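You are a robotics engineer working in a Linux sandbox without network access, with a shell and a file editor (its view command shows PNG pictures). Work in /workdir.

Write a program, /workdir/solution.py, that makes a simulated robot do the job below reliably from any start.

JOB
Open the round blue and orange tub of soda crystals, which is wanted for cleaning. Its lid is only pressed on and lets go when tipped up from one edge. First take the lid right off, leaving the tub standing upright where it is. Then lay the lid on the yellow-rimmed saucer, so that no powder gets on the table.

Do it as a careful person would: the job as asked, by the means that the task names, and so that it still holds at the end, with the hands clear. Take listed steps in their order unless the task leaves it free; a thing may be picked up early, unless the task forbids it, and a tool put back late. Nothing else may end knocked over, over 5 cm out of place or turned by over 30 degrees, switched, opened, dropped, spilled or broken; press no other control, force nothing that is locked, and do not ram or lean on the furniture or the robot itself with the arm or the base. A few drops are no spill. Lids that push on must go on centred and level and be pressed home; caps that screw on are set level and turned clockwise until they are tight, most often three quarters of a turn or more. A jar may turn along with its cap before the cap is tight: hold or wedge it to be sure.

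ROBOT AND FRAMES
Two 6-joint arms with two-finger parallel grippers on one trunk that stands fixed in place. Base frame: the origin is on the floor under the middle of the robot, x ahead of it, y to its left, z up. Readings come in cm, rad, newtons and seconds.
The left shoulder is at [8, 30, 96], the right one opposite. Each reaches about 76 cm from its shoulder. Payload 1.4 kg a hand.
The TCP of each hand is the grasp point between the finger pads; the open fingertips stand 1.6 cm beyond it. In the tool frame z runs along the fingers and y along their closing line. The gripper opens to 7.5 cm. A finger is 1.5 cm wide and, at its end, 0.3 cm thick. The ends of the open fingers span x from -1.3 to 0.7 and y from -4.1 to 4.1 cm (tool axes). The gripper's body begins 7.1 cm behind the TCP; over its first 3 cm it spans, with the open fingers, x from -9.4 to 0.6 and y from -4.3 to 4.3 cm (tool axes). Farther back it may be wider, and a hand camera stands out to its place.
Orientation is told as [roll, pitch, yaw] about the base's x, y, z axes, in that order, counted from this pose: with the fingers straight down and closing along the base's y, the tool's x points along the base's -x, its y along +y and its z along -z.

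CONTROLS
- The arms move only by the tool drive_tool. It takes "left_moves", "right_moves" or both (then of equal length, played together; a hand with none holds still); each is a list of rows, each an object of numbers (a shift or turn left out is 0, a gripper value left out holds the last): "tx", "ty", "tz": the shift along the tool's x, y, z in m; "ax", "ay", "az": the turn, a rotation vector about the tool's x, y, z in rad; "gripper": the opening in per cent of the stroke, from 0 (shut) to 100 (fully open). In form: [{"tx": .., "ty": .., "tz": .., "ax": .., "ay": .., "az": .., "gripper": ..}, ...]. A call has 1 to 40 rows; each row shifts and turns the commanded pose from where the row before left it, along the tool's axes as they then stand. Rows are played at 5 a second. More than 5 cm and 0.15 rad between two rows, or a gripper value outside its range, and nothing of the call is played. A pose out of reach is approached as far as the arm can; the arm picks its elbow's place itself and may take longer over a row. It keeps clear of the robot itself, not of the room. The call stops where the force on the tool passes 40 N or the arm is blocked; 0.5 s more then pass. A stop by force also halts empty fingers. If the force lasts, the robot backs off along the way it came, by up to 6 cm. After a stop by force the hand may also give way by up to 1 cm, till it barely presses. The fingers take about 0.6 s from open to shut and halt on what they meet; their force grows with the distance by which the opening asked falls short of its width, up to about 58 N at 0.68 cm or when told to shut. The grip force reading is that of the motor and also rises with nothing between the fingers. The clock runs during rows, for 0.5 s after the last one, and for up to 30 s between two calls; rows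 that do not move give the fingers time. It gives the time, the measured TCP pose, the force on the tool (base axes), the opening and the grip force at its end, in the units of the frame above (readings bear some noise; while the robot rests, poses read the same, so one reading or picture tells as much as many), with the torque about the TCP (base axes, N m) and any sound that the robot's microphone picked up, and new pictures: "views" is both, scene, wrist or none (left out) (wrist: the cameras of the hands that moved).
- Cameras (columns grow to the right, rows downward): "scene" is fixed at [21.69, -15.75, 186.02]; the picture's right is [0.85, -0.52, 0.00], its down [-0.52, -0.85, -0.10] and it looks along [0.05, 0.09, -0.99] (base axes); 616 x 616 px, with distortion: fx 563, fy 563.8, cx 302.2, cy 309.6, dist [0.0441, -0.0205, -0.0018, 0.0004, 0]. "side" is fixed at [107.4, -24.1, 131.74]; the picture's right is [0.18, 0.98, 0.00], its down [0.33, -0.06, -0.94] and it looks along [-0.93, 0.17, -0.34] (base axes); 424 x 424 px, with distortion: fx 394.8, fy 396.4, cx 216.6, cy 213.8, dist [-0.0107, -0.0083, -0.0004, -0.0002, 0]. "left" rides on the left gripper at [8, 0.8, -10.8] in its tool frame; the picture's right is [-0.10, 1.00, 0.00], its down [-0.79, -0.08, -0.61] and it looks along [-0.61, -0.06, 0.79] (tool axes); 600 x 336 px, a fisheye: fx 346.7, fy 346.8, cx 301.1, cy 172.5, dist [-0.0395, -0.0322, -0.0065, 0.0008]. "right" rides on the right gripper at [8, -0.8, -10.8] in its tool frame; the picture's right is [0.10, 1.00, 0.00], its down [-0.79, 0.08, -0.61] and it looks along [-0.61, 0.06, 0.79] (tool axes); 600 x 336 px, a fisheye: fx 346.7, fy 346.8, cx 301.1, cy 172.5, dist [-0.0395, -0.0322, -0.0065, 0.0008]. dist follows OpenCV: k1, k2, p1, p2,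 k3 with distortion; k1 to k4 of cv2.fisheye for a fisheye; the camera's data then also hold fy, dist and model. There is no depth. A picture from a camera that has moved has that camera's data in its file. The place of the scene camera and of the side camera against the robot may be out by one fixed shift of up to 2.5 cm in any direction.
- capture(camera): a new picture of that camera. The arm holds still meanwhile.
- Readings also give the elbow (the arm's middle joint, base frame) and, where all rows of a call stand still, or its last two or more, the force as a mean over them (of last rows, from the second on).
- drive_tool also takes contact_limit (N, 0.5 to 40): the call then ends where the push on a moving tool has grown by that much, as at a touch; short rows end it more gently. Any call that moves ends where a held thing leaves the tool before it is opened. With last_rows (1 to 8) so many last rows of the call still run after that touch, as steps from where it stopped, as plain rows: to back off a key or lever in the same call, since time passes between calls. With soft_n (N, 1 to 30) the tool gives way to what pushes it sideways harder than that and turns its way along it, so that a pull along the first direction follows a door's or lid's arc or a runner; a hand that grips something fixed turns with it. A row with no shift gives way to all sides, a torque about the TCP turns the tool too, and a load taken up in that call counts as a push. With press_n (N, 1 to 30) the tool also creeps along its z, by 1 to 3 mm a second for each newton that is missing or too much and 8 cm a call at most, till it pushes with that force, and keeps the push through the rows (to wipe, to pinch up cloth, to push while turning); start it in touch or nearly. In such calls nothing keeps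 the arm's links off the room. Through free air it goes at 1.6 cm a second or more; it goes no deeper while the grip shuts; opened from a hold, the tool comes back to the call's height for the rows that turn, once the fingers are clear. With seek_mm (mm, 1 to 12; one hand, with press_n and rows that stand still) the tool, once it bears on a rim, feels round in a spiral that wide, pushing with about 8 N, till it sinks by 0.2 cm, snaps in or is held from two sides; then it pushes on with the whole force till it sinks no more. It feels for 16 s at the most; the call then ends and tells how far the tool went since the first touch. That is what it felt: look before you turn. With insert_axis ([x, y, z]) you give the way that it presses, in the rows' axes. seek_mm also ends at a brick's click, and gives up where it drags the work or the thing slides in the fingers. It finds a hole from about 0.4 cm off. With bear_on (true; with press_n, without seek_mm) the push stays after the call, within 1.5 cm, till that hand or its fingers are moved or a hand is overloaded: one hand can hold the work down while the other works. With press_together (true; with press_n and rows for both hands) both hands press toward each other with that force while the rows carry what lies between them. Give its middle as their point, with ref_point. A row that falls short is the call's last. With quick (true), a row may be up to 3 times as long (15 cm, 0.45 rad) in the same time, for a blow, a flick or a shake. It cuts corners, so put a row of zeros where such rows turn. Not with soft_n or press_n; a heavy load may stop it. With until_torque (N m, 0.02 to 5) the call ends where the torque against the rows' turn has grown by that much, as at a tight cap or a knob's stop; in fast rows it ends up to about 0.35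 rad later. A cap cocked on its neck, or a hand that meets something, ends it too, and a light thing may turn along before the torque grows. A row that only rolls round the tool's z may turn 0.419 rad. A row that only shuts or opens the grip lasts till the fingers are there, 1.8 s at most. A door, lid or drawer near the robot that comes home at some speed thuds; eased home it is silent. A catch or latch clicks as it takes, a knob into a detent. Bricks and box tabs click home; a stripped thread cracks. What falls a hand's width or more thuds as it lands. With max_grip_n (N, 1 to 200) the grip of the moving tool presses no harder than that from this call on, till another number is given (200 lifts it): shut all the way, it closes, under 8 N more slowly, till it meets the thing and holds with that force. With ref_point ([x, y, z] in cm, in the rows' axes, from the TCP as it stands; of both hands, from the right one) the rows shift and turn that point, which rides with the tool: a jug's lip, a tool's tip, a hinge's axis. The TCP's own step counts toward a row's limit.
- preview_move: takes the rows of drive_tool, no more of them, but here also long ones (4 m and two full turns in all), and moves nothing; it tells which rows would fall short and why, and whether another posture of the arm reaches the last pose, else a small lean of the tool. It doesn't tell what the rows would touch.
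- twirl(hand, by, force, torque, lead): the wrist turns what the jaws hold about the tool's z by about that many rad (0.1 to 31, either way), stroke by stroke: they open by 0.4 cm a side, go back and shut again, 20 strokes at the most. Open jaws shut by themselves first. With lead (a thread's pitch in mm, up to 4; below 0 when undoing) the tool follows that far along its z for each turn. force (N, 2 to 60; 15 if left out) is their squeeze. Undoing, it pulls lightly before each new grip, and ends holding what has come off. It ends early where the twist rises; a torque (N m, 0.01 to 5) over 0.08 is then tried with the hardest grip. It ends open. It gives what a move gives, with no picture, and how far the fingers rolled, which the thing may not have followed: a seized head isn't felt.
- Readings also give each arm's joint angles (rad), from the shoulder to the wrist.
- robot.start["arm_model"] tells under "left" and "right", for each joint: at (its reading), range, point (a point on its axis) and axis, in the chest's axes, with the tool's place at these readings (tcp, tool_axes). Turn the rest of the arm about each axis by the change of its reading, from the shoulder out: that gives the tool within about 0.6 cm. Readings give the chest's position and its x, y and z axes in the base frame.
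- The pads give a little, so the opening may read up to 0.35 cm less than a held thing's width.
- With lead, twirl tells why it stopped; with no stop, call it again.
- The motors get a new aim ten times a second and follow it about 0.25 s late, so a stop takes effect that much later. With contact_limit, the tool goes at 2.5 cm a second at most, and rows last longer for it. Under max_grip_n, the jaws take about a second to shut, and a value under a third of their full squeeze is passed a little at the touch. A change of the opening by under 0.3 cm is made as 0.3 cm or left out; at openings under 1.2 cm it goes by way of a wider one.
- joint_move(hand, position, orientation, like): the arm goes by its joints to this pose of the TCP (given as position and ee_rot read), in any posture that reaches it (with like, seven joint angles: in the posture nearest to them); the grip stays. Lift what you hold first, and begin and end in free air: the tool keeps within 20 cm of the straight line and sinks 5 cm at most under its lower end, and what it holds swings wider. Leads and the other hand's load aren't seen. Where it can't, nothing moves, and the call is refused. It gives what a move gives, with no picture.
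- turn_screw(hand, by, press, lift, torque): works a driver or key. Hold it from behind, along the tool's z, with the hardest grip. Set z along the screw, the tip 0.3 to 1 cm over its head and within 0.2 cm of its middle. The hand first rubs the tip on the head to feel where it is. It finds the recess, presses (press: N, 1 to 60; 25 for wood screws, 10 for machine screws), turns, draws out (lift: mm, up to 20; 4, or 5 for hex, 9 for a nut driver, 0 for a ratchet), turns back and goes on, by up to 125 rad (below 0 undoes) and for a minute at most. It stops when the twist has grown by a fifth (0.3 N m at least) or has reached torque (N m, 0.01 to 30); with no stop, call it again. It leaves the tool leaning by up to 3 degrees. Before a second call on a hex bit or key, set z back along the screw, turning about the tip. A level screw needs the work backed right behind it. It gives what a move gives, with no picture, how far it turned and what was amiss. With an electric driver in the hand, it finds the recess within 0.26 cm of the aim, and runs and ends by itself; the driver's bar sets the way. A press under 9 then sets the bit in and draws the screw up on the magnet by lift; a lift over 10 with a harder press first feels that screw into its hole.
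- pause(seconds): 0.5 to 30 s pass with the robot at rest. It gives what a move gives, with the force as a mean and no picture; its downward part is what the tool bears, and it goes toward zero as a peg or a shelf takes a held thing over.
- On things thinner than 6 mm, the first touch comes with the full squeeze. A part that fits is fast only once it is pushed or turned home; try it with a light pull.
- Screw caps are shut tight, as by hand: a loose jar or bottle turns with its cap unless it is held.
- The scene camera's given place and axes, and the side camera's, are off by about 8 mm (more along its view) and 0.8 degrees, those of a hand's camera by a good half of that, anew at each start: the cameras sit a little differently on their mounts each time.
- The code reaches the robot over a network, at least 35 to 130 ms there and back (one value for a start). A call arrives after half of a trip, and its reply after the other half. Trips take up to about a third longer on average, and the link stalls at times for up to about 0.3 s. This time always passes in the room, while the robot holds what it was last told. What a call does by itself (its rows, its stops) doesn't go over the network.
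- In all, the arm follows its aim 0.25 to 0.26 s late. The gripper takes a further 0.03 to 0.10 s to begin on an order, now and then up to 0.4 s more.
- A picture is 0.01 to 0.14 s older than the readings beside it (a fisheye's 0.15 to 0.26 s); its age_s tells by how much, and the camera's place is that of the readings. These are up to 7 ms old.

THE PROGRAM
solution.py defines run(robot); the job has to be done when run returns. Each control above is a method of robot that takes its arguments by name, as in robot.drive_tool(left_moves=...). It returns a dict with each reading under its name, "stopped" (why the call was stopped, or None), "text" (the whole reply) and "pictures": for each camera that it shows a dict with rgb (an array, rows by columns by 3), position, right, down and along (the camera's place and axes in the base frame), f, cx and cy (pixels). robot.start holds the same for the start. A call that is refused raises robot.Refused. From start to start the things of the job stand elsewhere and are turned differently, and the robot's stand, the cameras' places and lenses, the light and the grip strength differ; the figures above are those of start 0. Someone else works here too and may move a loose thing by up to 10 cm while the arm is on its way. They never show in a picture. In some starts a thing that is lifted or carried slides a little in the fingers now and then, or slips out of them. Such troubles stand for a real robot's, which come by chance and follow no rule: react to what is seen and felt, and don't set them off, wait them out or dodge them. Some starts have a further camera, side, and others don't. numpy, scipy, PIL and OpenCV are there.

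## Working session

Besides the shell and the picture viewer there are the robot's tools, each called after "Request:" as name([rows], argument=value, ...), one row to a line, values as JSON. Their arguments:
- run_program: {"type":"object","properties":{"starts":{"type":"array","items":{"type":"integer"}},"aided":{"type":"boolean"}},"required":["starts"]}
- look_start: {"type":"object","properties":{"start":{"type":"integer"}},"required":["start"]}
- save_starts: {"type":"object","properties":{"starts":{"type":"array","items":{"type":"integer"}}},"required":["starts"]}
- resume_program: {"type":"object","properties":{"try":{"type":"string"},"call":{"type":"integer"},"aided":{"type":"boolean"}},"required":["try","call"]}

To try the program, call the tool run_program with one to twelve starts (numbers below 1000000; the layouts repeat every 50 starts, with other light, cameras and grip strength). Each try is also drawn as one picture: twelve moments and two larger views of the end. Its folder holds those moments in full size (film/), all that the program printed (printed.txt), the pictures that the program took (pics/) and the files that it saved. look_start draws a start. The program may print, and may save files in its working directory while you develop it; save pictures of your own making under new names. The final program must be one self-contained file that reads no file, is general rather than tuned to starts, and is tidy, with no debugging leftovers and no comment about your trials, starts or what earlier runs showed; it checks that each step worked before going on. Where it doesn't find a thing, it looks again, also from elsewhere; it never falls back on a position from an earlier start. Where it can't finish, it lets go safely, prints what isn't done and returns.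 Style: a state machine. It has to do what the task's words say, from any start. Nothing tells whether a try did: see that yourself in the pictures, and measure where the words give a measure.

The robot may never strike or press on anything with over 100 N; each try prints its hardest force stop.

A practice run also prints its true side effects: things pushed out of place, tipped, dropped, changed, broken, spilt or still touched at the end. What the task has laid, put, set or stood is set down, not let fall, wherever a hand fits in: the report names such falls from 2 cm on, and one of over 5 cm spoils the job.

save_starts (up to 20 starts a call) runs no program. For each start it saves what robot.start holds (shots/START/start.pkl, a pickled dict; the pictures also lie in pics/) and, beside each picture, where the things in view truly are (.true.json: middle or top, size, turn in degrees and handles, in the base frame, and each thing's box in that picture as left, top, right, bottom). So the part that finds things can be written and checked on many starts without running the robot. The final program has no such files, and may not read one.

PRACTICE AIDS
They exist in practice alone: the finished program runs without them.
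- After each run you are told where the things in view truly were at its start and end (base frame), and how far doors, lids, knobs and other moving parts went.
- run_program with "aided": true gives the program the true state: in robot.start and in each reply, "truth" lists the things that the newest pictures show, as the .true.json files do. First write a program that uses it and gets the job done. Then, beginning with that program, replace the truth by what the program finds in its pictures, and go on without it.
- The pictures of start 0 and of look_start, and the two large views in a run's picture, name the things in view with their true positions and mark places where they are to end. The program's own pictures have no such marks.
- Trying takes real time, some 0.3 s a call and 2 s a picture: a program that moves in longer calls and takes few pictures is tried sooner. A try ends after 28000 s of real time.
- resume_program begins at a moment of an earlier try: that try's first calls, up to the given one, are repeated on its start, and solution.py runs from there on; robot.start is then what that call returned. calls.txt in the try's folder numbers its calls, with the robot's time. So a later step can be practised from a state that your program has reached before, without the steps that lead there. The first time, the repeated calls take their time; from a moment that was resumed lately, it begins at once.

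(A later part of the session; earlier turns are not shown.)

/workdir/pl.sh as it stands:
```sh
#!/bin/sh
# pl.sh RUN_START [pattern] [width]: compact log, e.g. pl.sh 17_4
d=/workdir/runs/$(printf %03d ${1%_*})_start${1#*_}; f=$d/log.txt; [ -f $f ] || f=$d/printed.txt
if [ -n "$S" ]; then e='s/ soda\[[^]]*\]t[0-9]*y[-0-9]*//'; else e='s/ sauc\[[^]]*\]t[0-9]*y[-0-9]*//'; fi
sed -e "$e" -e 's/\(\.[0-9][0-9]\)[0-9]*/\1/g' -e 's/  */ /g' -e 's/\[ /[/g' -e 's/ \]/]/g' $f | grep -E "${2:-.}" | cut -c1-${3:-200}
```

```bash
cd /workdir && cat src/e_job.py
```

```text
# ---------------------------------------------------------------- the job

class Job:
    """The state machine: each state is a method that returns the next one, or None at the end."""

    def __init__(self, robot):
        self.robot = robot
        self.arms = Arms(robot)
        self.layout = None
        self.ways = ()  # the approaches in use
        self.failed = []  # approaches that came to nothing
        self.attempt = 0  # the index of the attempt that is next
        self.squeeze = 0.0
        self.loads = {}  # by how much each arm is aimed into the tub for that squeeze
        self.eased = False
        self.tub_seen = None  # the tub as the working hand's camera last saw it
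        self.closed_at = None  # the lid's place in the layout before it was pulled at
        self.seat = None  # where the fingertips took the lid
        self.bite = 0.0  # how much deeper than on a lid that lies square they took it
        self.laying = None
        self.saucer = None  # its place in the readings of the arm that carries the lid
        self.lid_loose = self.lid_off = self.lid_laid = False
        self.setbacks = []

    # ------------------------------------------------------------ moving

    def top(self, arm):
        """The top of the tub's lid in this arm's readings."""
        return self.layout.tub + arm.offset

    def travel(self, goals, widths=None):
        """Move over the things to these joint angles; an arm without a goal goes home."""
        paths = {}
        for arm in self.arms.both:
            floor = self.top(arm)[2] + 3.5 if self.layout else arm.kin.lowest(arm.home)
            if arm in goals or np.abs(arm.aim - arm.home).max() > 0.05:
                paths[arm] = arm.overhead(goals.get(arm, arm.home), floor)
        if paths:
            self.arms.drive(paths, widths)

    def park(self, swing=0.0):
        """Take both arms home, clear of the things, and swing them outward by this angle."""
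        goals = {arm: arm.home + [swing * np.sign(arm.kin.point[0, 1]), 0, 0, 0, 0, 0]
                 for arm in self.arms.both}
        self.travel(goals)
        for arm in goals:
            self.arms.reset(arm)

    def move_to(self, gap, **options):
        """Take the fingertips straight to this distance from the tub's wall."""
        self.arms.drive({way.arm: way.arm.straight(*way.pose(self.top(way.arm), gap))
                         for way in self.ways}, **options)

    def mend_heights(self):
        """Bring fingertips that are too high or too low to their heights on the tub."""
        self.arms.settle({way.arm: (way.arm.tip + way.slack(self.top(way.arm)) * UP, way.axes)
                          for way in self.ways}, 0.45, pace=0.5)

    def touch(self, gap):
        """Line the fingertips up by sight, then bring them slowly to the wall."""
        for way in self.ways:
            for _ in range(3):
                change = self.find_tub(way.arm, NEAR)
                self.arms.settle({way.arm: way.pose(self.top(way.arm), 1.8)}, 0.4)
                if change < 0.5:
                    break
        self.arms.settle({way.arm: way.pose(self.top(way.arm), 0.9) for way in self.ways}, pace=1.0)
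        self.move_to(gap, pace=0.4)
        self.mend_heights()

    def touch_lid(self, gap):
        """Bring the fingertips to the loose lid, and note where it belongs on the tub."""
        self.touch(gap)
        if not self.layout.seating.askew:
            self.closed_at = self.layout.tub - level(self.layout.seating.shift)

    def back_off(self, gap):
        """Take the hands from the tub, lowering them first so that a raised lid is not dragged."""
        for way in self.ways:
            if way.arm.feels_lid():  # a prying finger that has passed the skirt shuts on the lid
                way.depth += way.slack(self.top(way.arm))
                way.width, self.lid_loose = PINCH_WIDTH, True
                self.arms.grip(way.arm, way.width)
        self.mend_heights()
        self.move_to(gap, pace=1.0)

    def next_attempt(self):
        """The attempt that is next, made gentler for each time that an arm was stopped."""
        attempt, stops = ATTEMPTS[self.attempt], sum("blocked" in s for s in self.setbacks)
        if stops:
            first, share = ATTEMPTS[0], 0.9 ** (stops - 1)
            return attempt._replace(lag=share * first.lag, force=share * first.force, lift=0.0)
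        return attempt

    def strains(self, loads, attempt):
        """Whether aiming the arms so much farther into the tub is more than one of them bears."""
        return any(arm.kin.strain(arm.q, arm.aim + load, attempt.lag, attempt.force) > 1
                   for arm, load in loads.items())

    def press(self, attempt):
        """Squeeze the tub's wall between the two hands, as hard as asked or as they can."""
        brace, touches = self.ways[1], [way.arm.tip for way in self.ways]
        self.squeeze, self.loads = 0.0, {way.arm: 0.0 for way in self.ways}
        for step in [3.0] * 7 + [1.5, 0.75]:
            force = self.squeeze + step
            loads = {way.arm: force * way.give(way.arm.q) for way in self.ways}
            more = {arm: load - self.loads[arm] for arm, load in loads.items()}
            if force > attempt.squeeze or self.strains(more, attempt):
                continue
            self.arms.drive({arm: [arm.aim + load] for arm, load in more.items()}, rest=0)
            self.squeeze, self.loads = force, loads
            if brace.slack(self.top(brace.arm)) > 0.8:
                brace.push = level(brace.push)
            if any(flat_distance(way.arm.tip, tip) > 2.2 for way, tip in zip(self.ways, touches)):
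                self.relax(pace=3.5)
                raise Setback("the tub slides between the hands")

    def relax(self, pace=1.0):
        """End the squeeze."""
        paths = {arm: [arm.aim - load] for arm, load in self.loads.items()}
        self.arms.drive(paths, pace=pace, rest=0)

    def take_rim(self, arm):
        """Shut the jaws and feel whether the lid is between them."""
        self.arms.grip(arm, 0.0, max_grip_n=GRIP, rest=2)
        if not arm.feels_lid():
            raise Setback("the fingers missed the lid's rim")

    def carry_to(self, arm, tip, axes):
        """Take the lid, held level and clear of the tub, to this pose."""
        self.arms.drive({arm: arm.overhead(arm.angles(tip, axes), self.top(arm)[2] + 2)}, pace=2.0)

    # ------------------------------------------------------------ looking

    def view(self, camera):
        return Picture(self.robot.capture(camera=camera)["pictures"][camera])

    def fixed_views(self):
        return (self.view(c) for c in ("scene", "side") if c in self.robot.start["pictures"])

    def clear_views(self):
        """Pictures of the fixed cameras with the arms parked, then with them swung aside."""
        for swing in (0.0, 0.3):
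            self.park(swing)
            yield from self.fixed_views()

    def adopt(self, layout):
        """Take over a new layout, in which either the lid or the whole tub may have moved."""
        pulled_at = self.lid_loose and self.closed_at is not None
        if pulled_at and ASKEW < flat_distance(layout.tub, self.closed_at) < TUB_TOP_RADIUS:
            layout.seating = Seating.cocked(level(layout.tub - self.closed_at))
        elif self.layout:
            if self.lid_loose and not self.layout.seating.askew:
                layout.seating = self.layout.seating
            moved = level(layout.tub - self.layout.tub)
            for arm in self.arms.both:  # the hands' own cameras have followed a small drift
                arm.offset -= moved if np.linalg.norm(moved) < 3.0 else level(arm.offset)
        self.layout = layout

    def find_tub(self, arm, span):
        """Correct the tub's place by the hand's camera; gives the size of the correction."""
        before = self.top(arm)
        top = arm.locate(arm.picture(), self.layout.seating.outline, before, span)
        if top is None:
            self.lid_loose |= self.closed_at is not None  # a lid that was pulled at may lie askew
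            raise Setback("the tub and its lid are not where they were")
        if flat_distance(top, before) > MOST_MISMATCH:  # the tub has been moved, not the saucer
            self.layout.tub = self.layout.tub + level(top - before)
        arm.offset = top - self.layout.tub
        return np.linalg.norm(top - before)

    def sight(self, plan):
        """Plan the approaches, look at the tub from their lookouts, and plan anew by that."""
        scale = 1 + 0.2 * (len(self.setbacks) % 3)
        for look in range(5):
            self.ways = plan(self.arms.both, self.layout, self.failed)
            goals = {way.arm: way.arm.angles(*way.lookout(self.top(way.arm), scale))
                     for way in self.ways}
            self.travel(goals, {way.arm: way.width if look else STROKE for way in self.ways})
            if max([self.find_tub(way.arm, FAR) for way in self.ways]) < 2.0 and look:
                self.move_to(STANDOFF, widths={way.arm: way.width for way in self.ways}, pace=1.5)
                return
        raise Setback("the looks at the tub do not agree")

    def tub_at_hand(self, arm):
        """The tub as the camera of a hand that touches it shows it."""
        picture, top = arm.picture(), arm.apparent(self.top(arm))
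        return max((fit_outline(picture, self.layout.seating.outline, top, arm.lean @ UP, reach)
                    for reach in ((14, 8, 4, 3), (8, 4, 3))), key=Fit.merit)

    def lid_gap(self, arm):
        """How far the lid's near edge stands above its seat on the tub; nan if that is unclear."""
        picture, tub = arm.picture(), self.tub_seen
        body = fit_outline(picture, body_outline, tub.top, tub.normal, slack=0.5, lean=0.04)
        return lid_rise(picture, body) if body.share > 0.5 else np.nan

    # ------------------------------------------------------------ states: loosening the lid

    def survey(self):
        """Find the tub and the saucer."""
        for picture in self.clear_views():
            layout = read_layout(picture, self.layout)
            if layout:
                self.adopt(layout)
                return self.sight_lid if self.lid_loose else self.sight_tub
        raise Setback("the saucer and the tub with its lid are not both in view")

    def sight_tub(self):
        """Bring the hands before the tub's wall, on opposite sides."""
        self.sight(plan_clamp)
        return self.clamp

    def clamp(self):
        """Take the tub between the two hands."""
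        attempt = self.next_attempt()
        self.touch(0.0)
        loads = {way.arm: attempt.squeeze * way.give(way.arm.q) for way in self.ways}
        if self.strains(loads, attempt) and not self.eased:
            return self.ease
        self.press(attempt)
        return self.pry

    def ease(self):
        """Draw the tub a finger's breadth nearer if the arms are too stretched to squeeze it."""
        self.eased, arms = True, [way.arm for way in self.ways]
        self.press(LIGHT_HOLD)
        shift = EASING * unit(level(arms[0].kin.point[0] - self.layout.tub))
        self.arms.drive({arm: [arm.shifted(shift)] for arm in arms}, pace=0.4)
        for arm in arms:
            arm.offset += 0.7 * shift
        self.relax()
        self.back_off(STANDOFF + 0.5)
        return self.sight_tub

    def pry(self):
        """Open the jaws under the lid's skirt so that its edge comes up, and ease it down again."""
        way, attempt = self.ways[0], self.next_attempt()
        self.attempt = (self.attempt + 1) % len(ATTEMPTS)
        arm, clamped, self.closed_at = way.arm, way.arm.aim, None
        for lift in np.arange(min(attempt.lift, 0.35 * self.squeeze), 0, -0.4):
            lifting = arm.shifted(0.25 * UP) + arm.kin.give(arm.q, lift * UP)
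            if arm.kin.strain(arm.q, lifting, attempt.lag, attempt.force) < 1.13:
                self.arms.drive({arm: [lifting]}, {arm: PRY_WIDTH + 0.5}, rest=0)
                break
        self.tub_seen = self.tub_at_hand(arm)
        slack = np.clip(way.slack(self.top(arm)) + 0.3, -0.4, 0.8)
        width = PRY_WIDTH + 0.5 + attempt.stroke + slack
        for further in (0.0, 0.5):
            self.lid_loose = True  # if the stroke is cut short, a pull at the lid has to tell
            self.arms.grip(arm, width + further, rest=0)
            self.lid_loose = self.lid_gap(arm) > 0.14
            if self.lid_loose:
                break
        self.arms.drive({arm: [clamped]}, {arm: PRY_WIDTH}, rest=0)
        return self.unclamp

    def unclamp(self):
        """Let go of the tub; if the lid has held, a harder attempt follows."""
        self.relax()
        self.back_off(STANDOFF + 0.5)
        if self.lid_loose:
            self.ways = ()
            return self.survey
        if self.attempt:
            return self.clamp
        raise Setback("the lid does not let go")

    # ------------------------------------------------------------ states: moving the lid

    def sight_lid(self):
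        """Bring one hand before the loose lid's rim."""
        self.sight(plan_pinch)
        return self.pinch

    def pinch(self):
        """Take the loose lid by as much as it stands out from the tub's wall."""
        way = self.ways[0]
        arm, lid = way.arm, self.layout.seating
        if not lid.askew:
            lid = read_seating(arm.picture(), arm.apparent(self.top(arm)), arm.lean @ UP)
            self.layout.seating, way.depth = lid, PINCH_DEPTH + lid.droop(way.ahead)
        if lid.recedes(way.ahead):
            return self.scoop
        self.bite = min(lid.overhang(way.ahead), OVERHANG)
        if self.bite < -0.08:
            raise Setback("the lid does not stand out toward the hand")
        self.touch_lid(-0.2 - self.bite)
        self.take_rim(arm)
        self.seat = arm.tip
        return self.free if self.bite < OVERHANG - 0.7 else self.lift

    def scoop(self):
        """Slide the lower finger in over the tub's rim, under the raised edge of a shifted lid."""
        way, lid = self.ways[0], self.layout.seating
        arm, dip = way.arm, turn(SCOOP_DIP * np.cross(UP, way.ahead))
        self.ways = (replace(way, axes=dip @ way.axes, depth=way.depth - PINCH_WIDTH / 2),)
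        shove = max(SCOOP_ROOM + lid.overhang(way.ahead), 0)
        self.touch_lid(-shove if shove else 0.4)
        for forward, down in ((-0.25, 1.5), (SCOOP_BITE + (0.6 if shove else 1.0), 0.8)):
            self.arms.glide(arm, arm.tip + forward * way.ahead - down * UP, dip @ way.axes, 0.5)
        self.take_rim(arm)
        self.ways, self.bite = (way,), SCOOP_BITE
        self.layout.seating = Seating.cocked(level(lid.shift) + shove * way.ahead)
        self.seat = level(arm.tip) + (self.top(arm)[2] - LID_HEIGHT) * UP
        return self.draw

    def free(self):
        """Raise the lid a little and see to it that the tub stays behind."""
        way = self.ways[0]
        arm, askew = way.arm, self.layout.seating.askew
        self.tub_seen = self.tub_at_hand(arm)
        for rise, back in ((1.4, 0.0), (1.8, 0.15), (2.2, 0.3), (2.8, 0.3)):
            tip = self.seat + rise * UP - back * way.ahead  # the lower finger must not rub the wall
            self.arms.glide(arm, tip, way.axes, 0.5)
            if arm.tip[2] > self.seat[2] + 1.1 and (askew or self.lid_gap(arm) > 0.5):
                return self.draw
        self.arms.glide(arm, self.seat, way.axes, 0.5)
        self.lid_loose = False
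        raise Setback("the lid does not come off")

    def draw(self):
        """Draw the lid out over the tub's rim and rest it there."""
        way, lid = self.ways[0], self.layout.seating
        arm, back = way.arm, self.seat - level(lid.shift) - OVERHANG * way.ahead
        for tip in (self.seat, back):
            self.arms.glide(arm, tip + DRAW_RISE * UP, way.axes, 0.7)
        self.arms.settle({arm: (back + 0.4 * UP, way.axes)}, 0.3, pace=0.5)
        self.arms.grip(arm, PINCH_WIDTH)
        if not lid.askew:
            body = self.tub_seen.top - lid.shift, self.tub_seen.normal
            if body_shift(arm.picture(), *body, -way.ahead) > OVERHANG / 2:
                self.arms.glide(arm, self.seat, way.axes, 0.5)
                raise Setback("the tub has come along with the lid")
        self.seat = back + (OVERHANG - self.bite) * way.ahead
        return self.regrip

    def regrip(self):
        """Take the lid again, now with the fingers well over and under it."""
        way = self.ways[0]
        arm, deep = way.arm, self.seat - 0.1 * way.ahead - 0.2 * UP
        for back in (flat_distance(arm.tip, deep), 0.0):
            self.arms.settle({arm: (deep - back * way.ahead, way.axes)}, 0.3, pace=0.7)
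        self.take_rim(arm)
        return self.lift

    def lift(self):
        """Take the lid right off the tub."""
        way = self.ways[0]
        way.arm.holds_lid = self.lid_off = True
        self.arms.glide(way.arm, self.seat + CARRY_RISE * UP, way.axes, 0.8)
        return self.carry

    def carry(self):
        """Bring the lid over the saucer as the hand's camera shows it."""
        arm = self.ways[0].arm
        _, self.laying = plan_lay(arm, self.layout, np.sign(arm.axes[2, 1]))
        if self.laying is None:
            raise Setback("the hand cannot get at the saucer")
        self.saucer = self.layout.saucer + arm.offset
        self.carry_to(arm, *self.laying.pose(self.saucer, TUB_HEIGHT - SAUCER_HEIGHT + CARRY_RISE))
        self.arms.glide(arm, *self.laying.pose(self.saucer, 12.0), 1.5)
        for rise, span in ((9.0, FAR), (6.5, NEAR)):
            saucer = arm.locate(arm.picture(), saucer_outline, self.saucer, span)
            if saucer is None:
                raise Setback("the saucer is not where it was")
            self.saucer = saucer
            self.arms.settle({arm: self.laying.pose(saucer, rise)}, 0.4, pace=1.5)
        self.layout.saucer[:2] = (self.saucer - arm.offset)[:2]
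        return self.line_up

    def line_up(self):
        """Tip the lid toward the saucer and centre it as the camera overhead shows the two."""
        arm, ahead, rise = self.ways[0].arm, heading(self.laying.azimuth), 5.4
        normal = unit(UP + LAY_DIP * ahead)
        unseen = "the saucer does not show under the lid"
        for _ in range(4):
            self.arms.settle({arm: self.laying.pose(self.saucer, rise, LAY_DIP)}, 0.3, pace=1.0)
            if not arm.feels_lid():
                raise Setback("the lid has slipped from the fingers")
            stray = lid_stray(self.view("scene"), self.layout.saucer, rise, normal)
            if stray is None and unseen not in self.setbacks:  # after that, the hand's view must do
                raise Setback(unseen)
            if stray is None or np.linalg.norm(stray - LAY_LEAD * ahead) < 0.9:
                return self.lay
            self.saucer = self.saucer - (stray - LAY_LEAD * ahead)
        raise Setback("the lid does not come over the saucer's middle")

    def lay(self):
        """Set the lid's far edge down on the saucer; whatever stops the hand ends the descent."""
        arm, pose = self.ways[0].arm, self.laying.pose
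        with suppress(Setback):
            self.arms.glide(arm, *pose(self.saucer, 2.4, LAY_DIP), 0.5)
        return self.release

    def release(self):
        """Open, and let the lid's near edge slide down off the lower finger."""
        arm, pose = self.ways[0].arm, self.laying.pose
        arm.holds_lid = False
        self.arms.grip(arm, LEAVE_WIDTH)
        for rise, back in LEAVE_PATH:
            self.arms.glide(arm, *pose(self.saucer, rise, LEAVE_DIP, back), 0.5)
        return self.check

    def check(self):
        """See where the lid has come to lie; one that is back on the tub is taken again."""
        self.ways = ()
        for picture in self.clear_views():
            if find_lid(picture, self.layout.tub, UP, 4.0) is not None:
                self.lid_off = False
                return self.survey
            stray = lid_stray(picture, self.layout.saucer, 0.6)
            if stray is not None and np.linalg.norm(stray) < 3.0:
                self.lid_laid = True
                return self.finish
        self.setbacks.append("the lid shows neither on the saucer nor on the tub")
        return self.finish

    def finish(self):
        """Leave the hands clear of everything."""
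        self.park()

    # ------------------------------------------------------------ states: after a setback

    def recover(self):
        """Get the hands clear of the things and begin again with a fresh look."""
        if any(arm.holds_lid and arm.feels_lid() for arm in self.arms.both):
            return self.bring_back
        self.failed += self.ways
        try:
            for way in self.ways:
                way.arm.holds_lid = False
                self.arms.grip(way.arm, way.width)
            if any(way.is_at(self.top(way.arm)) for way in self.ways):
                self.back_off(STANDOFF + OVERHANG * self.lid_loose)
        finally:
            self.ways = ()
        if self.lid_laid or len(self.setbacks) >= MOST_SETBACKS:
            return self.finish
        return self.check if self.lid_off else self.survey

    def bring_back(self):
        """Hold the lid over the tub again and look for the saucer anew."""
        way = self.ways[0]
        self.carry_to(way.arm, self.seat + CARRY_RISE * UP, way.axes)
        if self.setbacks[-2:-1] != self.setbacks[-1:] and len(self.setbacks) < MOST_SETBACKS:
            for picture in self.fixed_views():
                for disc in find_discs(picture, SURVEY_HEIGHT):
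                    saucer = disc.at_height(self.layout.saucer[2])
                    if (flat_distance(saucer, self.layout.tub) > LID_RADIUS + SAUCER_RADIUS - 1
                            and abs(disc.placed(SAUCER_RADIUS)[2] - saucer[2]) < 5):
                        self.layout.saucer = saucer
                        return self.carry
        return self.put_back

    def put_back(self):
        """Rest the lid on the tub, standing out so far that the lower finger misses the rim."""
        way = self.ways[0]
        spare = max(self.layout.seating.overhang(way.ahead) - OVERHANG, 0)
        for rise in (DRAW_RISE, 0.3):
            tip = self.seat - (0.6 - spare) * way.ahead + rise * UP
            self.arms.settle({way.arm: (tip, way.axes)}, 0.3, pace=0.5)
        way.arm.holds_lid = self.lid_off = False
        return self.recover


def run(robot):
    job = Job(robot)
    state = job.survey
    while state is not None:
        try:
            state = state()
        except (Setback, robot.Refused) as setback:
            job.setbacks.append(str(setback))
            state = job.recover if len(job.setbacks) < MOST_SETBACKS + 4 else None
    if not job.lid_laid:
        undone = "lay the lid" if job.lid_off else "take the lid off the tub and lay it"
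        print(f"Not done: {undone} on the saucer ({job.setbacks[-1]}).")
```

```bash
cd /workdir && for s in 2004 2055 2071 2110 2137 2165; do echo "=== $s"; ./pl.sh 63_$s . 190 | grep -E '^[a-z_]+( |$)|[Ss]etback' | awk '{printf "%s ", $1} END {print ""}' | cut -c1-900; done; cat dev/f_scoop.py; cat dev/dbg.py
```

```text
=== 2004
survey sight_tub clamp pry unclamp survey sight_lid pinch free draw recover survey sight_lid pinch free draw regrip lift carry line_up lay release check finish 
=== 2055
survey sight_tub clamp pry unclamp survey sight_lid pinch free draw recover survey sight_lid pinch recover survey sight_lid pinch recover survey sight_lid pinch free draw regrip lift carry line_up lay release check finish 
=== 2071
survey sight_tub clamp ease sight_tub clamp pry unclamp survey sight_lid pinch free draw recover survey sight_lid pinch scoop draw regrip lift carry line_up lay release check finish 
=== 2110
survey sight_tub clamp pry unclamp survey sight_lid pinch free draw recover survey sight_lid pinch scoop draw regrip lift carry line_up lay release check finish 
=== 2137
survey sight_tub clamp pry unclamp clamp pry unclamp survey sight_lid pinch free draw recover survey sight_lid pinch scoop draw regrip lift carry line_up lay release check finish 
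=== 2165
survey sight_tub clamp pry unclamp survey sight_lid pinch free draw recover survey sight_lid pinch scoop draw regrip lift carry line_up lay release check finish 

# injection: the lid is let go above the tub, D cm farther from the hand; the scoop is preferred
import os, re
_V = int(re.search(r'start(\d+)', os.getcwd())[1]) // 50 % 4
_D = (0.0, 0.5, 1.2, 2.5)[_V]; SUM.append(f'D{_D}'); _c = []; _draw = Job.draw; _pw = pinch_ways
def draw(s):
    if _c: return _draw(s)
    _c.append(1); way = s.ways[0]; arm = way.arm
    for tip in (s.seat + 3.0 * UP, s.seat + 3.0 * UP + _D * way.ahead): s.arms.glide(arm, tip, way.axes, 0.7)
    s.arms.grip(arm, 2.6); s.arms.glide(arm, arm.tip - 3.5 * way.ahead, way.axes, 3.5); s.arms.grip(arm, 0.0)
    print('   INJECT drop'); raise Setback('injected slip')
Job.draw = draw
def pinch_ways(arm, side, lid):
    return [(c - 3 if lid.recedes(w.ahead) else c + 5 * (lid.offset > 0), w) for c, w in _pw(arm, side, lid)]


# ------------------------------------------------ dev logging
import pickle, time
np.set_printoptions(precision=2, suppress=True, linewidth=200)
LAST = {}
_print = print; LOG = []
def print(*a):
    t = ' '.join(str(x) for x in a); LOG.append(t)
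    if t.startswith(('Not done', '!')): _print(t[:150])
def _truth(r):
    t = r.get('truth')
    if not t: return ''
    if isinstance(t, dict): t = t.get('things', t)
    LAST.update({x['name']: x for x in t}); T = {x['name']: x for x in t}
    return ' '.join(f"{k[:4]}{T[k]['centre']}t{T[k]['tilt']}y{T[k]['yaw']:.0f}" for k in ('soda crystals tub', 'lid', 'saucer') if k in T).replace(', ', ',')
class Spy:
    def __init__(s, robot): s.r = robot; s.start = robot.start; s.Refused = robot.Refused; s.n = 0
    def __getattr__(s, k): return getattr(s.r, k)
    def capture(s, **kw):
        r = s.r.capture(**kw); s.n += 1; print(f'  #{s.n} cap', kw['camera'], _truth(r)); return r
    def joint_move(s, **kw):
        s.n += 1; return s.r.joint_move(**kw)
    def drive_tool(s, **kw):
        r = s.r.drive_tool(**kw); s.n += 1; s.last = r; s.kw = kw
        snd = [l for l in r['text'].split('\n') if 'sound' in l.lower() or 'short' in l.lower()]
        if r['stopped'] or snd: print(f'  #{s.n} STOP', r['stopped'], snd)
        return r
JL = []
_drive = Arms.drive
def drive(s, paths, widths=None, **kw):
    before = {a: (a.aim.copy(), a.q.copy()) for a in paths}
    try: _drive(s, paths, widths, **kw)
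    finally:
        for a in paths: JL.append(dict(n=s.robot.n, hand=a.hand, aim0=before[a][0], q0=before[a][1], aim=a.aim.copy(), q=a.q.copy(), path=np.array(paths[a]), F=s.robot.last[a.hand + '_wrist_force']))
        r = s.robot.last; o = f"  #{s.robot.n} t{r['time_s']:.0f}"
        for a in paths:
            p, R = a.kin.pose(a.aim)
            o += f" | {a.hand[0]} {a.tip} e{a.position - p} w{a.width:.2f} F{np.round(r[a.hand + '_wrist_force']).astype(int)} m{a.kin.margin(a.q):.2f}"
        print(o, _truth(r))
Arms.drive = drive
def _pack(p):
    if not hasattr(p, 'pk'): p.pk = {**{k: v for k, v in p.__dict__.items() if k not in ('rgb', 'hidden', 'channels', 'darkest')}, 'rgb': cv2.imencode('.png', p.rgb.astype(np.uint8))[1], 'hidden': cv2.imencode('.png', p.hidden)[1]}
    return p.pk
_fit = fit_outline
FITS = []
def fit_outline(picture, outline, top, normal=UP, *aa, **kw):
    f = _fit(picture, outline, top, normal, *aa, **kw)
    print(f'     fit {outline.__name__[:-8] or 'tub'} {f.top} d{f.top - top} n{np.degrees(f.normal[:2])} {f.found} {f.share:.2f}')
    FITS.append(dict(n=ROBOT.n, outline=outline.__name__, seat=getattr(outline, '__self__', None) and (outline.__self__.shift, outline.__self__.slope), top=top, normal=normal, kw=kw, fit=(f.top, f.normal, f.found, f.share), pic=_pack(picture), truth=dict(LAST)))
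    return f
def _wrap(cls, name):
    g = getattr(cls, name)
    def h(*a, **k):
        v = g(*a, **k); print('     ' + name, v); return v
    setattr(cls, name, h)
_wrap(Arm, 'locate'); _wrap(Job, 'lid_gap')
def push_of(arm):
    G = np.column_stack([arm.kin.give(arm.q, e) for e in np.eye(3)]); w = 1 / FRICTION_LAG
    return np.linalg.lstsq(G * w[:, None], (arm.aim - arm.q) * w, rcond=None)[0]
_clamp = Job.press
def clamp(s, at):
    v = _clamp(s, at); SUM.extend('E' * (at.stroke == 0)); s.sq = s.squeeze; print('   SQUEEZE', s.sq, [(push_of(w.arm).round(0), round(float(w.arm.kin.strain(w.arm.q, w.arm.aim)), 2)) for w in s.ways]); return v
Job.press = clamp
_pry = Job.pry
SUM = []
def pry(s):
    v = _pry(s); print('   POPPED', s.lid_loose, s.sq); SUM.append(f"Q{s.sq:.0f}{'+' if s.lid_loose else '-'}"); return v
Job.pry = pry
_pc = plan_clamp
def _desc(a): return f"{a.arm.hand} in {np.degrees(azimuth_of(a.ahead)):.0f} hd {np.degrees(azimuth_of(a.axes[:,2])):.0f} dip {-np.degrees(np.arcsin(a.axes[2,2])):.0f} s{a.axes[2,1]:.2f} off{a.arm.offset}"
def plan_clamp(arms, layout, *a):
    r = _pc(arms, layout, *a); print('   PLAN', layout.tub, layout.saucer, _desc(r[0]), '|', _desc(r[1]), [round(w.hardship(layout), 1) for w in r]); return r
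_pp = plan_pinch
def plan_pinch(arms, layout, *a):
    r = _pp(arms, layout, *a); print('   PLAN', layout.tub, layout.saucer, _desc(r[0]), layout.seating.shift); return r
_fd = find_discs
def find_discs(p, *a):
    r = _fd(p, *a); print('     discs', [(d.centre[:2].round(1), round(float(d.radius), 2), round(float(d.score), 2), round(float(d.band))) for d in r]); return r
_seating = read_seating
def read_seating(*a):
    v = _seating(*a); print('     seating', *((v.shift, np.degrees(v.slope)) if v else ('none',))); return v
def _state(name):
    g = getattr(Job, name)
    def h(s):
        print(name)
        try: return g(s)
        except Setback as e: print('! ' + name + ':', str(e)[:60]); raise
    setattr(Job, name, h)
def _states():
    for n in 'survey sight_tub clamp pry unclamp sight_lid pinch scoop free draw regrip lift carry line_up lay release check finish recover bring_back put_back ease'.split():
        if hasattr(Job, n): _state(n)
def _result():
    if 'lid' not in LAST: return ''
    L, S = LAST['lid'], LAST['saucer']; return f"lid off {flat_distance(L['centre'], S['centre']):.1f} z{L['centre'][2]} t{L['tilt']} n{ROBOT.n}"
_run = run
def run(robot):
    global ROBOT
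    _states(); ROBOT = Spy(robot); print(_truth(robot.start))
    try: _run(ROBOT)
    except Exception:
        import traceback; print('! ' + traceback.format_exc()[-140:]); LOG.append(traceback.format_exc())
    finally: print('!', *SUM, _result()); open('log.txt', 'w').write('\n'.join(LOG) + '\n'); pickle.dump(FITS, open('fits.pkl', 'wb')); pickle.dump(JL, open('joints.pkl', 'wb'))

_ls = lid_stray
def lid_stray(*a):
    v = _ls(*a); t = ''
    if 'lid' in LAST: t = (np.array(LAST['lid']['centre']) - LAST['saucer']['centre'])
    print('     stray', v, 'true', t); return v
_fm = find_marks
def find_marks(*a):
    v = _fm(*a); print('     marks', v[0], round(float(v[1]), 2)); return v

_bs = body_shift
def body_shift(*a):
    v = _bs(*a); print('     body_shift', round(float(v), 2)); return v
```

```bash
cd /workdir && cat src/a_head.py src/b_vis.py
```

```text
"""Open the tub of soda crystals and lay its lid on the saucer.

The tub is wider than a gripper opens, and a hand on the lid only holds the lid shut. So
both hands clamp the tub's wall between their fingertips, and one of them opens its jaws
under the lid's skirt: the lower finger stays on the wall while the upper one tips the lid
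up. One hand then pinches the rim of the loose lid, draws it out far enough for a deep grip,
carries it over and lays it down. The fixed cameras give the layout, and the hands' cameras
place each thing in the readings of their own soft arm.

Lengths are in cm, angles in rad, forces in N.
"""
from collections import namedtuple
from contextlib import suppress
from dataclasses import dataclass, replace

import cv2
import numpy as np
from scipy.ndimage import map_coordinates
from scipy.optimize import least_squares
from scipy.spatial.transform import Rotation

# The things. Heights on the tub count from the top of its lid.
LID_RADIUS, LID_HEIGHT = 5.9, 0.88
LOOSE_RISE = 0.13  # a loose lid lies this much higher than one that is pressed on
RING_INNER, RING_OUTER, RING_DEPTH = 4.3, 4.95, 0.14  # the blue ring printed on the lid
TUB_HEIGHT, TUB_TOP_RADIUS, TUB_FOOT_RADIUS = 11.1, 5.53, 4.99
LABEL_TOP, LABEL_BOTTOM = 1.47, 10.77
SAUCER_RADIUS, SAUCER_HEIGHT = 7.0, 1.9

# The robot.
HANDS = ("left", "right")
JOINTS = [0, 1, 3, 4, 5, 6]
STIFFNESS = np.array([80.0, 80.0, 80.0, 15.0, 15.0, 15.0])  # N m / rad
FRICTION_LAG = np.array([4, 11, 7, 7, 6, 4]) / 1000  # how far a moving joint trails its aim
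LEAST_BEND = 0.15  # an elbow that is straighter than this does not follow its aim
STROKE = 7.5
TIP = np.array([-0.15, 0.0, 1.55])  # middle of the fingers' ends, tool axes
TIP_HALF_WIDTH = 0.6
# A finger's outline in the hand camera's view, tool axes, y counted from its pad.
FINGER = np.array([[0.6, 2.24, -5.0], [0.6, 1.55, -3.3], [0.6, 0.76, -1.5], [0.6, 0.26, 1.1],
                   [0.47, 0.15, 1.53], [0.47, 0.0, 1.53], [-0.79, 0.0, 1.3], [-2.55, 0.0, -1.0],
                   [-3.78, 0.0, -3.0]])
# Balls (tool axes, radius) that stand for the fingertips, the camera, the motor and the body.
HULL = np.array([[*TIP, 1], [8, 0, -10.8, 2.4], [-4.4, 0, -13, 3], [-4.4, 0, -18, 3]]
                + [[x, y, z, 0.3] for x in (0.4, -9.2) for y in (-4, 4) for z in (-7.3, -10)])
# The outline of a lid that is pinched by its rim, tool axes.
HELD_LID = np.array([[6.3 * np.sin(t), y, 4.5 + 6.3 * np.cos(t)]
                     for t in np.linspace(0, 2 * np.pi, 24) for y in (-0.9, 0.9)])
FINGERS_DOWN = np.diag([-1.0, 1.0, -1.0])
UP = np.array([0.0, 0.0, 1.0])

NEAR, FAR = 2.5, 8.0  # how far from its guessed place a hand's camera looks for a thing
MOST_MISMATCH = 4.5  # between where a hand's camera and where a fixed camera puts a thing
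ASKEW = 1.3  # a lid that is shifted farther than this lies across the tub's rim
SURVEY_HEIGHT = 95.0  # about the height at which the fixed cameras look for things
MOST_SETBACKS = 8


class Setback(Exception):
    """A step did not work out."""


# ---------------------------------------------------------------- geometry

def unit(v):
    v = np.asarray(v, float)
    return v / np.linalg.norm(v, axis=-1, keepdims=True)


def turn(vector):
    return cv2.Rodrigues(np.asarray(vector, float))[0]


def turn_vector(matrix):
    return Rotation.from_matrix(matrix).as_rotvec()


def heading(azimuth):
    return np.array([np.cos(azimuth), np.sin(azimuth), 0.0])


def azimuth_of(v):
    return np.arctan2(v[1], v[0])


def level(v):
    return v * [1, 1, 0]


def flat_distance(a, b):
    return float(np.hypot(a[0] - b[0], a[1] - b[1]))


def lattice(xs, ys, zs):
    return np.stack(np.meshgrid(xs, ys, zs), -1).reshape(-1, 3)


def spokes(normal, count):
    """Unit vectors all round the given normal."""
    a = unit(np.cross([0.0, 1.0, 0.0], normal))
    t = np.linspace(0, 2 * np.pi, count, endpoint=False)
    return np.outer(np.cos(t), a) + np.outer(np.sin(t), np.cross(normal, a))


def side_grip(azimuth, dip, side):
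    """Tool axes with the fingers one above the other, dipping below the horizontal."""
    z = heading(azimuth) * np.cos(dip) - UP * np.sin(dip)
    y = side * unit(UP - z * z[2])
    return np.column_stack([np.cross(y, z), y, z])


def level_grip(azimuth, dip):
    """Tool axes with the fingers side by side, dipping below the horizontal."""
    z, y = heading(azimuth) * np.cos(dip) - UP * np.sin(dip), heading(azimuth + np.pi / 2)
    return np.column_stack([np.cross(y, z), y, z])


def wall_radius(depth):
    """The tub's radius this far under the top of its lid."""
    return np.interp(depth, [0.4, TUB_HEIGHT], [TUB_TOP_RADIUS, TUB_FOOT_RADIUS])


# ---------------------------------------------------------------- seeing

class Picture:
    """A picture with its camera model; `hidden` marks pixels covered by the own fingers."""

    def __init__(self, data):
        self.rgb = np.asarray(data["rgb"], np.float32)
        self.position = np.array(data["position"], float)
        self.axes = np.array([data["right"], data["down"], data["along"]], float)
        self.focal = np.array([data["f"], data.get("fy", data["f"])])
        self.centre = np.array([data["cx"], data["cy"]])
        self.dist = np.r_[data.get("dist", []), np.zeros(5)]
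        self.fisheye = data.get("model") == "fisheye"
        self.darkest = self.rgb.min(2)
        self.hidden = np.zeros(self.darkest.shape, np.uint8)
        self.channels = {}

    def project(self, points):
        x, y, z = np.moveaxis((np.asarray(points) - self.position) @ self.axes.T, -1, 0)
        d = self.dist
        if self.fisheye:
            r = np.hypot(x, y) + 1e-9
            t = np.minimum(np.arctan2(r, z), 1.2)
            k = t * np.polyval([d[3], d[2], d[1], d[0], 1.0], t * t) / r
            u, v = x * k, y * k
        else:
            x, y = (np.clip(a / np.maximum(z, 1e-3), -1.2, 1.2) for a in (x, y))
            r2 = x * x + y * y
            k = np.polyval([d[4], d[1], d[0], 1.0], r2)
            u = x * k + 2 * d[2] * x * y + d[3] * (r2 + 2 * x * x)
            v = y * k + d[2] * (r2 + 2 * y * y) + 2 * d[3] * x * y
        return np.stack([u, v], -1) * self.focal + self.centre

    def shows(self, pixels):
        height, width = self.hidden.shape
        inside = np.all((pixels > 2) & (pixels < [width - 3, height - 3]), axis=-1)
        return inside & (sample(self.hidden, pixels, 0) == 0)

    def channel(self, weights):
        if weights not in self.channels:
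            self.channels[weights] = cv2.GaussianBlur(self.rgb @ np.float32(weights), (0, 0), 0.7)
        return self.channels[weights]

    def hide(self, points):
        hull = cv2.convexHull(np.int32(self.project(points)))
        cv2.fillConvexPoly(self.hidden, hull, 1)
        cv2.polylines(self.hidden, [hull], True, 1, 7)


YELLOW, RED, GREEN, REDDISH = (0, 1, -1), (1, 0, 0), (0, 1, 0), (1.5, -1, -0.5)


def sample(image, pixels, order=1):
    return map_coordinates(image, [pixels[..., 1], pixels[..., 0]], order=order, mode="nearest")


@dataclass
class Disc:
    """A bright disc with a yellowish rim, as it appears on a level plane."""
    centre: np.ndarray
    radius: float
    score: float
    band: float  # how far the rim's colour reaches inward: high on the lid, nil on the saucer
    eye: np.ndarray

    def placed(self, radius):
        """Where its middle is if it really has this radius."""
        return self.eye + (self.centre - self.eye) * radius / self.radius

    def at_height(self, height):
        """Where its middle is if it really lies at this height."""
        return self.placed(self.radius * (height - self.eye[2]) / (self.centre[2] - self.eye[2]))


def find_discs(picture, height, cell=0.25):
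    """The discs in a picture, best first, from a plan view of the plane at this height."""
    xs, ys = np.arange(15, 105, cell), np.arange(-60, 60, cell)
    grid = np.stack(np.meshgrid(xs, ys, [height]), -1)[:, :, 0]
    pixels = picture.project(grid)
    seen = picture.shows(pixels).astype(np.float32)
    green, yellow = (sample(picture.channel(c), pixels) for c in (GREEN, YELLOW))
    darkest = sample(cv2.GaussianBlur(picture.darkest, (0, 0), 1.5), pixels)
    white = np.percentile(darkest[seen > 0], 99.7) if seen.any() else 255.0
    bright = np.clip((darkest - 0.72 * white) / (0.18 * white + 1), 0, 1) * seen
    gy, gx = np.gradient(green)
    soft = seen / (np.hypot(gx, gy) + 3)
    ridge = np.clip((yellow - cv2.GaussianBlur(yellow, (0, 0), 4)) / 8, -1, 1) * seen
    size = int(8.5 / cell)
    ox, oy = np.meshgrid(*[np.arange(-size, size + 1) * cell] * 2)
    rho = np.hypot(ox, oy) + 1e-6

    def spread(image, kernel, total):
        return cv2.filter2D(np.float32(image), -1, np.float32(kernel / total.sum()),
                            borderType=cv2.BORDER_CONSTANT)

    radii = np.arange(5.0, 8.0, 0.125)
    middle = spread(bright, rho < 3.8, rho < 3.8)
    scores = []
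    for radius in radii:
        ring, rim = (np.exp(-((rho - r) / cell) ** 2) for r in (radius, radius - 0.25))
        edge = -spread(gx * soft, ring * ox / rho, ring) - spread(gy * soft, ring * oy / rho, ring)
        scores.append((edge + 0.6 * spread(ridge, rim, rim)) * (0.3 + 0.7 * middle))
    scores = np.array(scores)
    best, discs = scores.max(0), []
    while best.max() > 0.5 and len(discs) < 4:
        row, col = np.unravel_index(best.argmax(), best.shape)
        centre, radius = grid[row, col], radii[scores[:, row, col].argmax()]
        rings = centre + spokes(UP, 48) * radius * np.array([0.4, 0.6, 0.89, 0.92])[:, None, None]
        tint = np.median(sample(picture.channel(YELLOW), picture.project(rings)), axis=1)
        discs.append(Disc(centre, radius, best.max(), tint[2:].mean() - tint[:2].mean(),
                          picture.position))
        best[np.linalg.norm(grid - centre, axis=-1) < 8] = 0
    return discs


# Steps of colour round a centre: the colour, a radius with more of it and one with less.
LID_MARKS = ((YELLOW, 5.6, 4.62), (YELLOW, 5.6, 6.2), (YELLOW, 3.9, 4.62))
SAUCER_MARKS = ((YELLOW, 6.85, 7.5), (YELLOW, 6.85, 6.3), (GREEN, 6.7, 7.5))


def find_marks(picture, marks, guess, normal, span):
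    """The place level with a guess where such marks show best, and how well, from 0 to 1."""
    line = np.arange(-span, span + 0.01, 0.2)
    places = guess + lattice(line, line, [0])
    steps = []
    for colour, *radii in marks:
        more, less = (picture.project(places[:, None] + r * spokes(normal, 36)) for r in radii)
        step = sample(picture.channel(colour), more) - sample(picture.channel(colour), less)
        steps.append(step / (np.abs(step) + 10) * picture.shows(more) * picture.shows(less))
    scores = np.mean(steps, axis=(0, 2))
    return places[scores.argmax()], scores.max()


def find_lid(picture, guess, normal, span):
    """Where a fixed camera shows the lid's rim and printed ring, level with a guess, or None."""
    lid, score = find_marks(picture, LID_MARKS, guess, normal, span)
    return lid if score > 0.28 else None


def lid_stray(picture, saucer, height, normal=UP):
    """How far from the saucer's middle the lid shows, being at this height over it, or None."""
    lid = find_lid(picture, saucer + height * UP, normal, FAR)
    if lid is None:
        return None
    picture.hide(lid + (LID_RADIUS - 0.3) * spokes(normal, 24) - 0.3 * UP)
    saucer, score = find_marks(picture, SAUCER_MARKS, lid - height * UP, UP, 6.0)
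    return level(lid - saucer) if score > 0.2 else None


@dataclass
class Fit:
    """A round thing: the middle of its top, its axis, and how much of its outline was found."""
    top: np.ndarray
    normal: np.ndarray
    found: int
    share: float

    def merit(self):
        return self.share * self.found


def circle_edge(centre, radius, normal, keep, inward, colour):
    """An outline: points, tangents, the way to the side with more of `colour`, and the colour."""
    rays = spokes(normal, len(keep))
    inner = inward[0] * -rays + inward[1] * normal
    return centre + radius * rays, np.cross(normal, rays), inner, keep, colour


def upright_edges(eye, top, normal, depths, radii, colour, sign):
    """The two sides of a standing round body as seen from `eye`."""
    away = eye - top - normal * ((eye - top) @ normal)
    cosine = np.clip(radii / np.linalg.norm(away), 0, 0.99)[:, None]
    across = np.cross(normal, unit(away))
    edges = []
    for side in (1, -1):
        rays = cosine * unit(away) + side * np.sqrt(1 - cosine ** 2) * across
        points = top - np.outer(depths, normal) + radii[:, None] * rays
        edges.append((points, np.tile(normal, (len(depths), 1)), -sign * rays,
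                      np.ones(len(depths), bool), colour))
    return edges


def lid_outline(eye, top, normal):
    """The edges of the lid's skirt and of its printed ring, as far as they show from `eye`."""
    facing, above = spokes(normal, 90) @ (eye - top), (eye - top) @ normal
    near, far = facing > LID_RADIUS + 1, facing < LID_RADIUS - 1
    upper = far & (above > 1.2) | near & (above < 0.2)
    depths, ring = np.linspace(0.2, 0.7, 4), top - RING_DEPTH * normal
    ring_shows = np.full(90, above > max(4, 0.27 * facing.max()))
    return [circle_edge(top - LID_HEIGHT * normal, LID_RADIUS, normal, near, (0, 1), YELLOW),
            circle_edge(top, LID_RADIUS, normal, upper, (0, -1), YELLOW),
            circle_edge(ring, RING_OUTER, normal, ring_shows, (-1, 0), YELLOW),
            circle_edge(ring, RING_INNER, normal, ring_shows, (1, 0), YELLOW),
            *upright_edges(eye, top, normal, depths, np.full(4, LID_RADIUS), YELLOW, 1)]


def body_outline(eye, top, normal):
    """The edges of the tub's label, for a tub whose shut lid would have its top at `top`."""
    facing, above = spokes(normal, 90) @ (eye - top), (eye - top) @ normal
    near = facing > LID_RADIUS + 1.5
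    depths = np.linspace(2.2 + 0.08 * max(above, 0), 9.8, 22)
    return [circle_edge(top - LABEL_TOP * normal, wall_radius(LABEL_TOP), normal,
                        near & (above < 0.45 * facing - 3), (0, 1), RED),
            circle_edge(top - LABEL_BOTTOM * normal, wall_radius(LABEL_BOTTOM), normal, near,
                        (0, -1), RED),
            *upright_edges(eye, top, normal, depths, wall_radius(depths), REDDISH, -1)]


def saucer_outline(eye, top, normal):
    return [circle_edge(top, SAUCER_RADIUS, normal, np.ones(90, bool), (1, 0), GREEN)]


def contrast(picture, outline, top, normal, shifts):
    """How well the picture's colours agree with an outline, for each of its shifts."""
    total = np.zeros(len(shifts))
    for points, _, inward, keep, colour in outline(picture.position, top, normal):
        if keep.any():
            some = np.flatnonzero(keep)[::keep.sum() // 12 + 1]
            inner, outer = (picture.project(points[some] + side * inward[some] + shifts[:, None])
                            for side in (0.35, -0.35))
            image = picture.channel(colour)
            step = sample(image, inner, 0) - sample(image, outer, 0)
            agreement = np.tanh(step / 40) * (picture.shows(inner) & picture.shows(outer))
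            total += agreement.mean(1) * keep.sum() ** 0.25
    return total


def candidates(picture, outline, top, normal, span):
    """The few places within `span` of a guess where an outline suits the picture best."""
    along = unit(top - picture.position)
    across = np.arange(-span, span + 0.01, 0.4)
    shifts = lattice(across, across, across[1::3]) @ np.vstack([spokes(along, 4)[:2], along])
    shifts = shifts[np.abs(shifts[:, 2]) < 4.5]
    scores = contrast(picture, outline, top, normal, shifts)
    for _ in range(4):
        shift = shifts[scores.argmax()]
        scores[np.linalg.norm(shifts - shift, axis=1) < 2] = -np.inf
        yield top + shift


def fit_outline(picture, outline, top, normal=UP, reach=(14, 8, 4, 3), slack=1.0, lean=0.06):
    """Pull a model's outline on to the picture's edges, searching `reach` pixels per round."""
    tilts = spokes(normal, 4)[:2]
    state = np.r_[top, 0.0, 0.0]

    def edges(x):
        return outline(picture.position, x[:3], unit(normal + x[3:] @ tilts))

    for span in reach:
        steps = np.arange(-span - 1.5, span + 1.51, 0.5)
        normals, hits, usable, visible = [], [], [], 0
        for points, tangents, inward, keep, colour in edges(state):
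            pixels = picture.project(points)
            along = unit(picture.project(points + 0.02 * tangents) - pixels + 1e-9)
            out = along[:, ::-1] * [1, -1]
            inner = picture.project(points + 0.02 * inward) - pixels
            out *= np.where((out * inner).sum(1) > 0, -1, 1)[:, None]
            probes = pixels[:, None] + out[:, None] * steps[:, None]
            profile = sample(picture.channel(colour), probes)
            drop, offsets = profile[:, :-4] - profile[:, 4:], steps[2:-2]
            at = (drop * (1 - 0.4 * np.abs(offsets) / span))[:, 1:-1].argmax(1) + 1
            before, peak, after = (drop[np.arange(len(at)), at + k] for k in (-1, 0, 1))
            fine = np.clip(0.25 * (before - after) / np.minimum(before - 2 * peak + after, -1e-6),
                           -0.5, 0.5)
            hit = pixels + out * (offsets[at] + fine)[:, None]
            keep = keep & picture.shows(pixels)
            glare = (peak <= 10) & (sample(picture.darkest, pixels) > 230)
            visible += keep @ np.where(glare, 0.3, 1.0)
            normals.append(out)
            hits.append(hit)
            usable.append(keep & picture.shows(hit) & (peak > 10))
        usable = np.concatenate(usable)
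        if usable.sum() < 15:
            return Fit(state[:3], normal, 0, 0.0)
        normals, hits = np.vstack(normals)[usable], np.vstack(hits)[usable]

        def misfit(x):
            points = np.vstack([edge[0] for edge in edges(x)])[usable]
            return np.r_[((picture.project(points) - hits) * normals).sum(1),
                         (x[:3] - top) / slack, x[3:] / lean]

        result = least_squares(misfit, state, loss="cauchy", f_scale=max(0.7, span / 4),
                               x_scale=[1, 1, 1, 0.1, 0.1], max_nfev=12)
        state = result.x
    found = int((np.abs(result.fun[:-5]) < 1.5).sum())
    return Fit(state[:3], unit(normal + state[3:] @ tilts), found, found / visible)


def search(picture, outline, top, normal, span):
    """The best fit of an outline within `span` of a guess."""
    fits = [fit_outline(picture, outline, top, normal)] if span <= NEAR else []
    places = candidates(picture, outline, top, normal, span)
    while len(fits) < 4 and not any(fit.share > 0.8 and fit.found > 30 for fit in fits):
        fits.append(fit_outline(picture, outline, next(places), normal))
    return max(fits, key=Fit.merit)


class Seating:
    """How the lid lies on the tub: its shift from its seat, and its axis less the tub's."""

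    def __init__(self, shift=(0, 0, 0), slope=(0, 0, 0)):
        self.shift, self.slope = np.array(shift, float), np.array(slope, float)
        self.offset = np.linalg.norm(level(self.shift))
        self.askew = self.offset > ASKEW

    @classmethod
    def cocked(cls, shift):
        """That of a shifted lid: its skirt rests on the tub's rim and droops where it is free."""
        slope = 0.09 * np.tanh(4 * np.linalg.norm(shift)) * unit(shift) + 0.02 * shift
        return cls(shift + 0.38 * UP, slope)

    def overhang(self, ahead):
        """How far it is shifted toward a hand that comes this way."""
        return -self.shift @ ahead

    def recedes(self, ahead):
        """Whether it is shifted straight away from such a hand."""
        return self.overhang(ahead) < -0.85 * self.offset

    def droop(self, ahead):
        """How far its edge toward such a hand lies below its middle."""
        return -LID_RADIUS * self.slope @ ahead

    def outline(self, eye, top, normal):
        body = [] if self.askew else body_outline(eye, top - self.shift, normal)
        return lid_outline(eye, top, unit(normal + self.slope)) + body


def read_seating(picture, top, normal):
    """How a loosened lid lies, as a close look from the side shows it."""
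    square = Seating(LOOSE_RISE * UP)
    if search(picture, square.outline, top, normal, NEAR).share > 0.8:
        return square
    lid = search(picture, lid_outline, top, normal, NEAR)

    def merit(seating):
        axis = unit(lid.normal - seating.slope)
        fit = fit_outline(picture, seating.outline, lid.top, axis, (6, 3))
        return fit.merit() * fit.share

    cocked = [Seating.cocked(size * way) for size in (0.2, 0.6, 1.05) for way in spokes(UP, 12)]
    return max([square, Seating(), *cocked], key=merit)


def lid_rise(picture, body):
    """How far the skirt on the camera's side stands above its seat on this tub; nan if unseen."""
    rays = spokes(body.normal, 120)
    rays = rays[rays @ (picture.position - body.top) > LID_RADIUS + 3]
    rises = np.arange(-0.4, 3.0, 0.04)
    skirt = body.top + LID_RADIUS * rays[:, None] + np.outer(rises - LID_HEIGHT, body.normal)
    pixels = picture.project(skirt)
    yellow = sample(picture.channel(YELLOW), pixels)
    yellow *= np.minimum.accumulate(picture.shows(pixels), axis=1)
    peak = yellow.max(1)
    strong = peak > max(25, 0.5 * peak.max())
    lowest = (yellow > 0.55 * peak[:, None]).argmax(1)
    return np.median(rises[lowest[strong]]) if strong.sum() > 4 else np.nan


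def body_shift(picture, top, normal, way):
    """How far the tub's body has moved along this way from its given place."""
    grid = lattice(np.arange(-1.0, 4.0, 0.3), [-0.4, 0, 0.4], np.linspace(-0.5, 0.5, 5))
    shifts = grid @ [way, np.cross(UP, way), UP]
    return grid[contrast(picture, body_outline, top, normal, shifts).argmax(), 0]


def finger_match(picture, position, axes, width, shifts):
    """How well the fingers' outline lies on edges if the camera is shifted so (tool axes)."""
    steps = np.diff(FINGER, axis=0)
    counts = np.ceil(np.linalg.norm(steps, axis=1) * 1.5 + 1).astype(int)
    points = np.vstack([a + np.outer((np.arange(n) + 0.5) / n, step)
                        for a, step, n in zip(FINGER, steps, counts)]) + [0, width / 2, 0]
    points, tangents = (np.vstack([v, v * [1, -1, 1]]) @ axes.T
                        for v in (points, np.repeat(unit(steps), counts, axis=0)))
    points = points + position
    along = unit(picture.project(points + 0.02 * tangents) - picture.project(points))
    pixels = picture.project(points - (shifts @ axes.T)[:, None])
    edge = 0.0
    for colour in (RED, GREEN):
        gy, gx = np.gradient(cv2.GaussianBlur(np.sqrt(picture.channel(colour)), (0, 0), 0.8))
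        edge += np.abs(sample(gx, pixels) * along[:, 1] - sample(gy, pixels) * along[:, 0])
    return (edge / (edge + 0.6)).mean(1)
```

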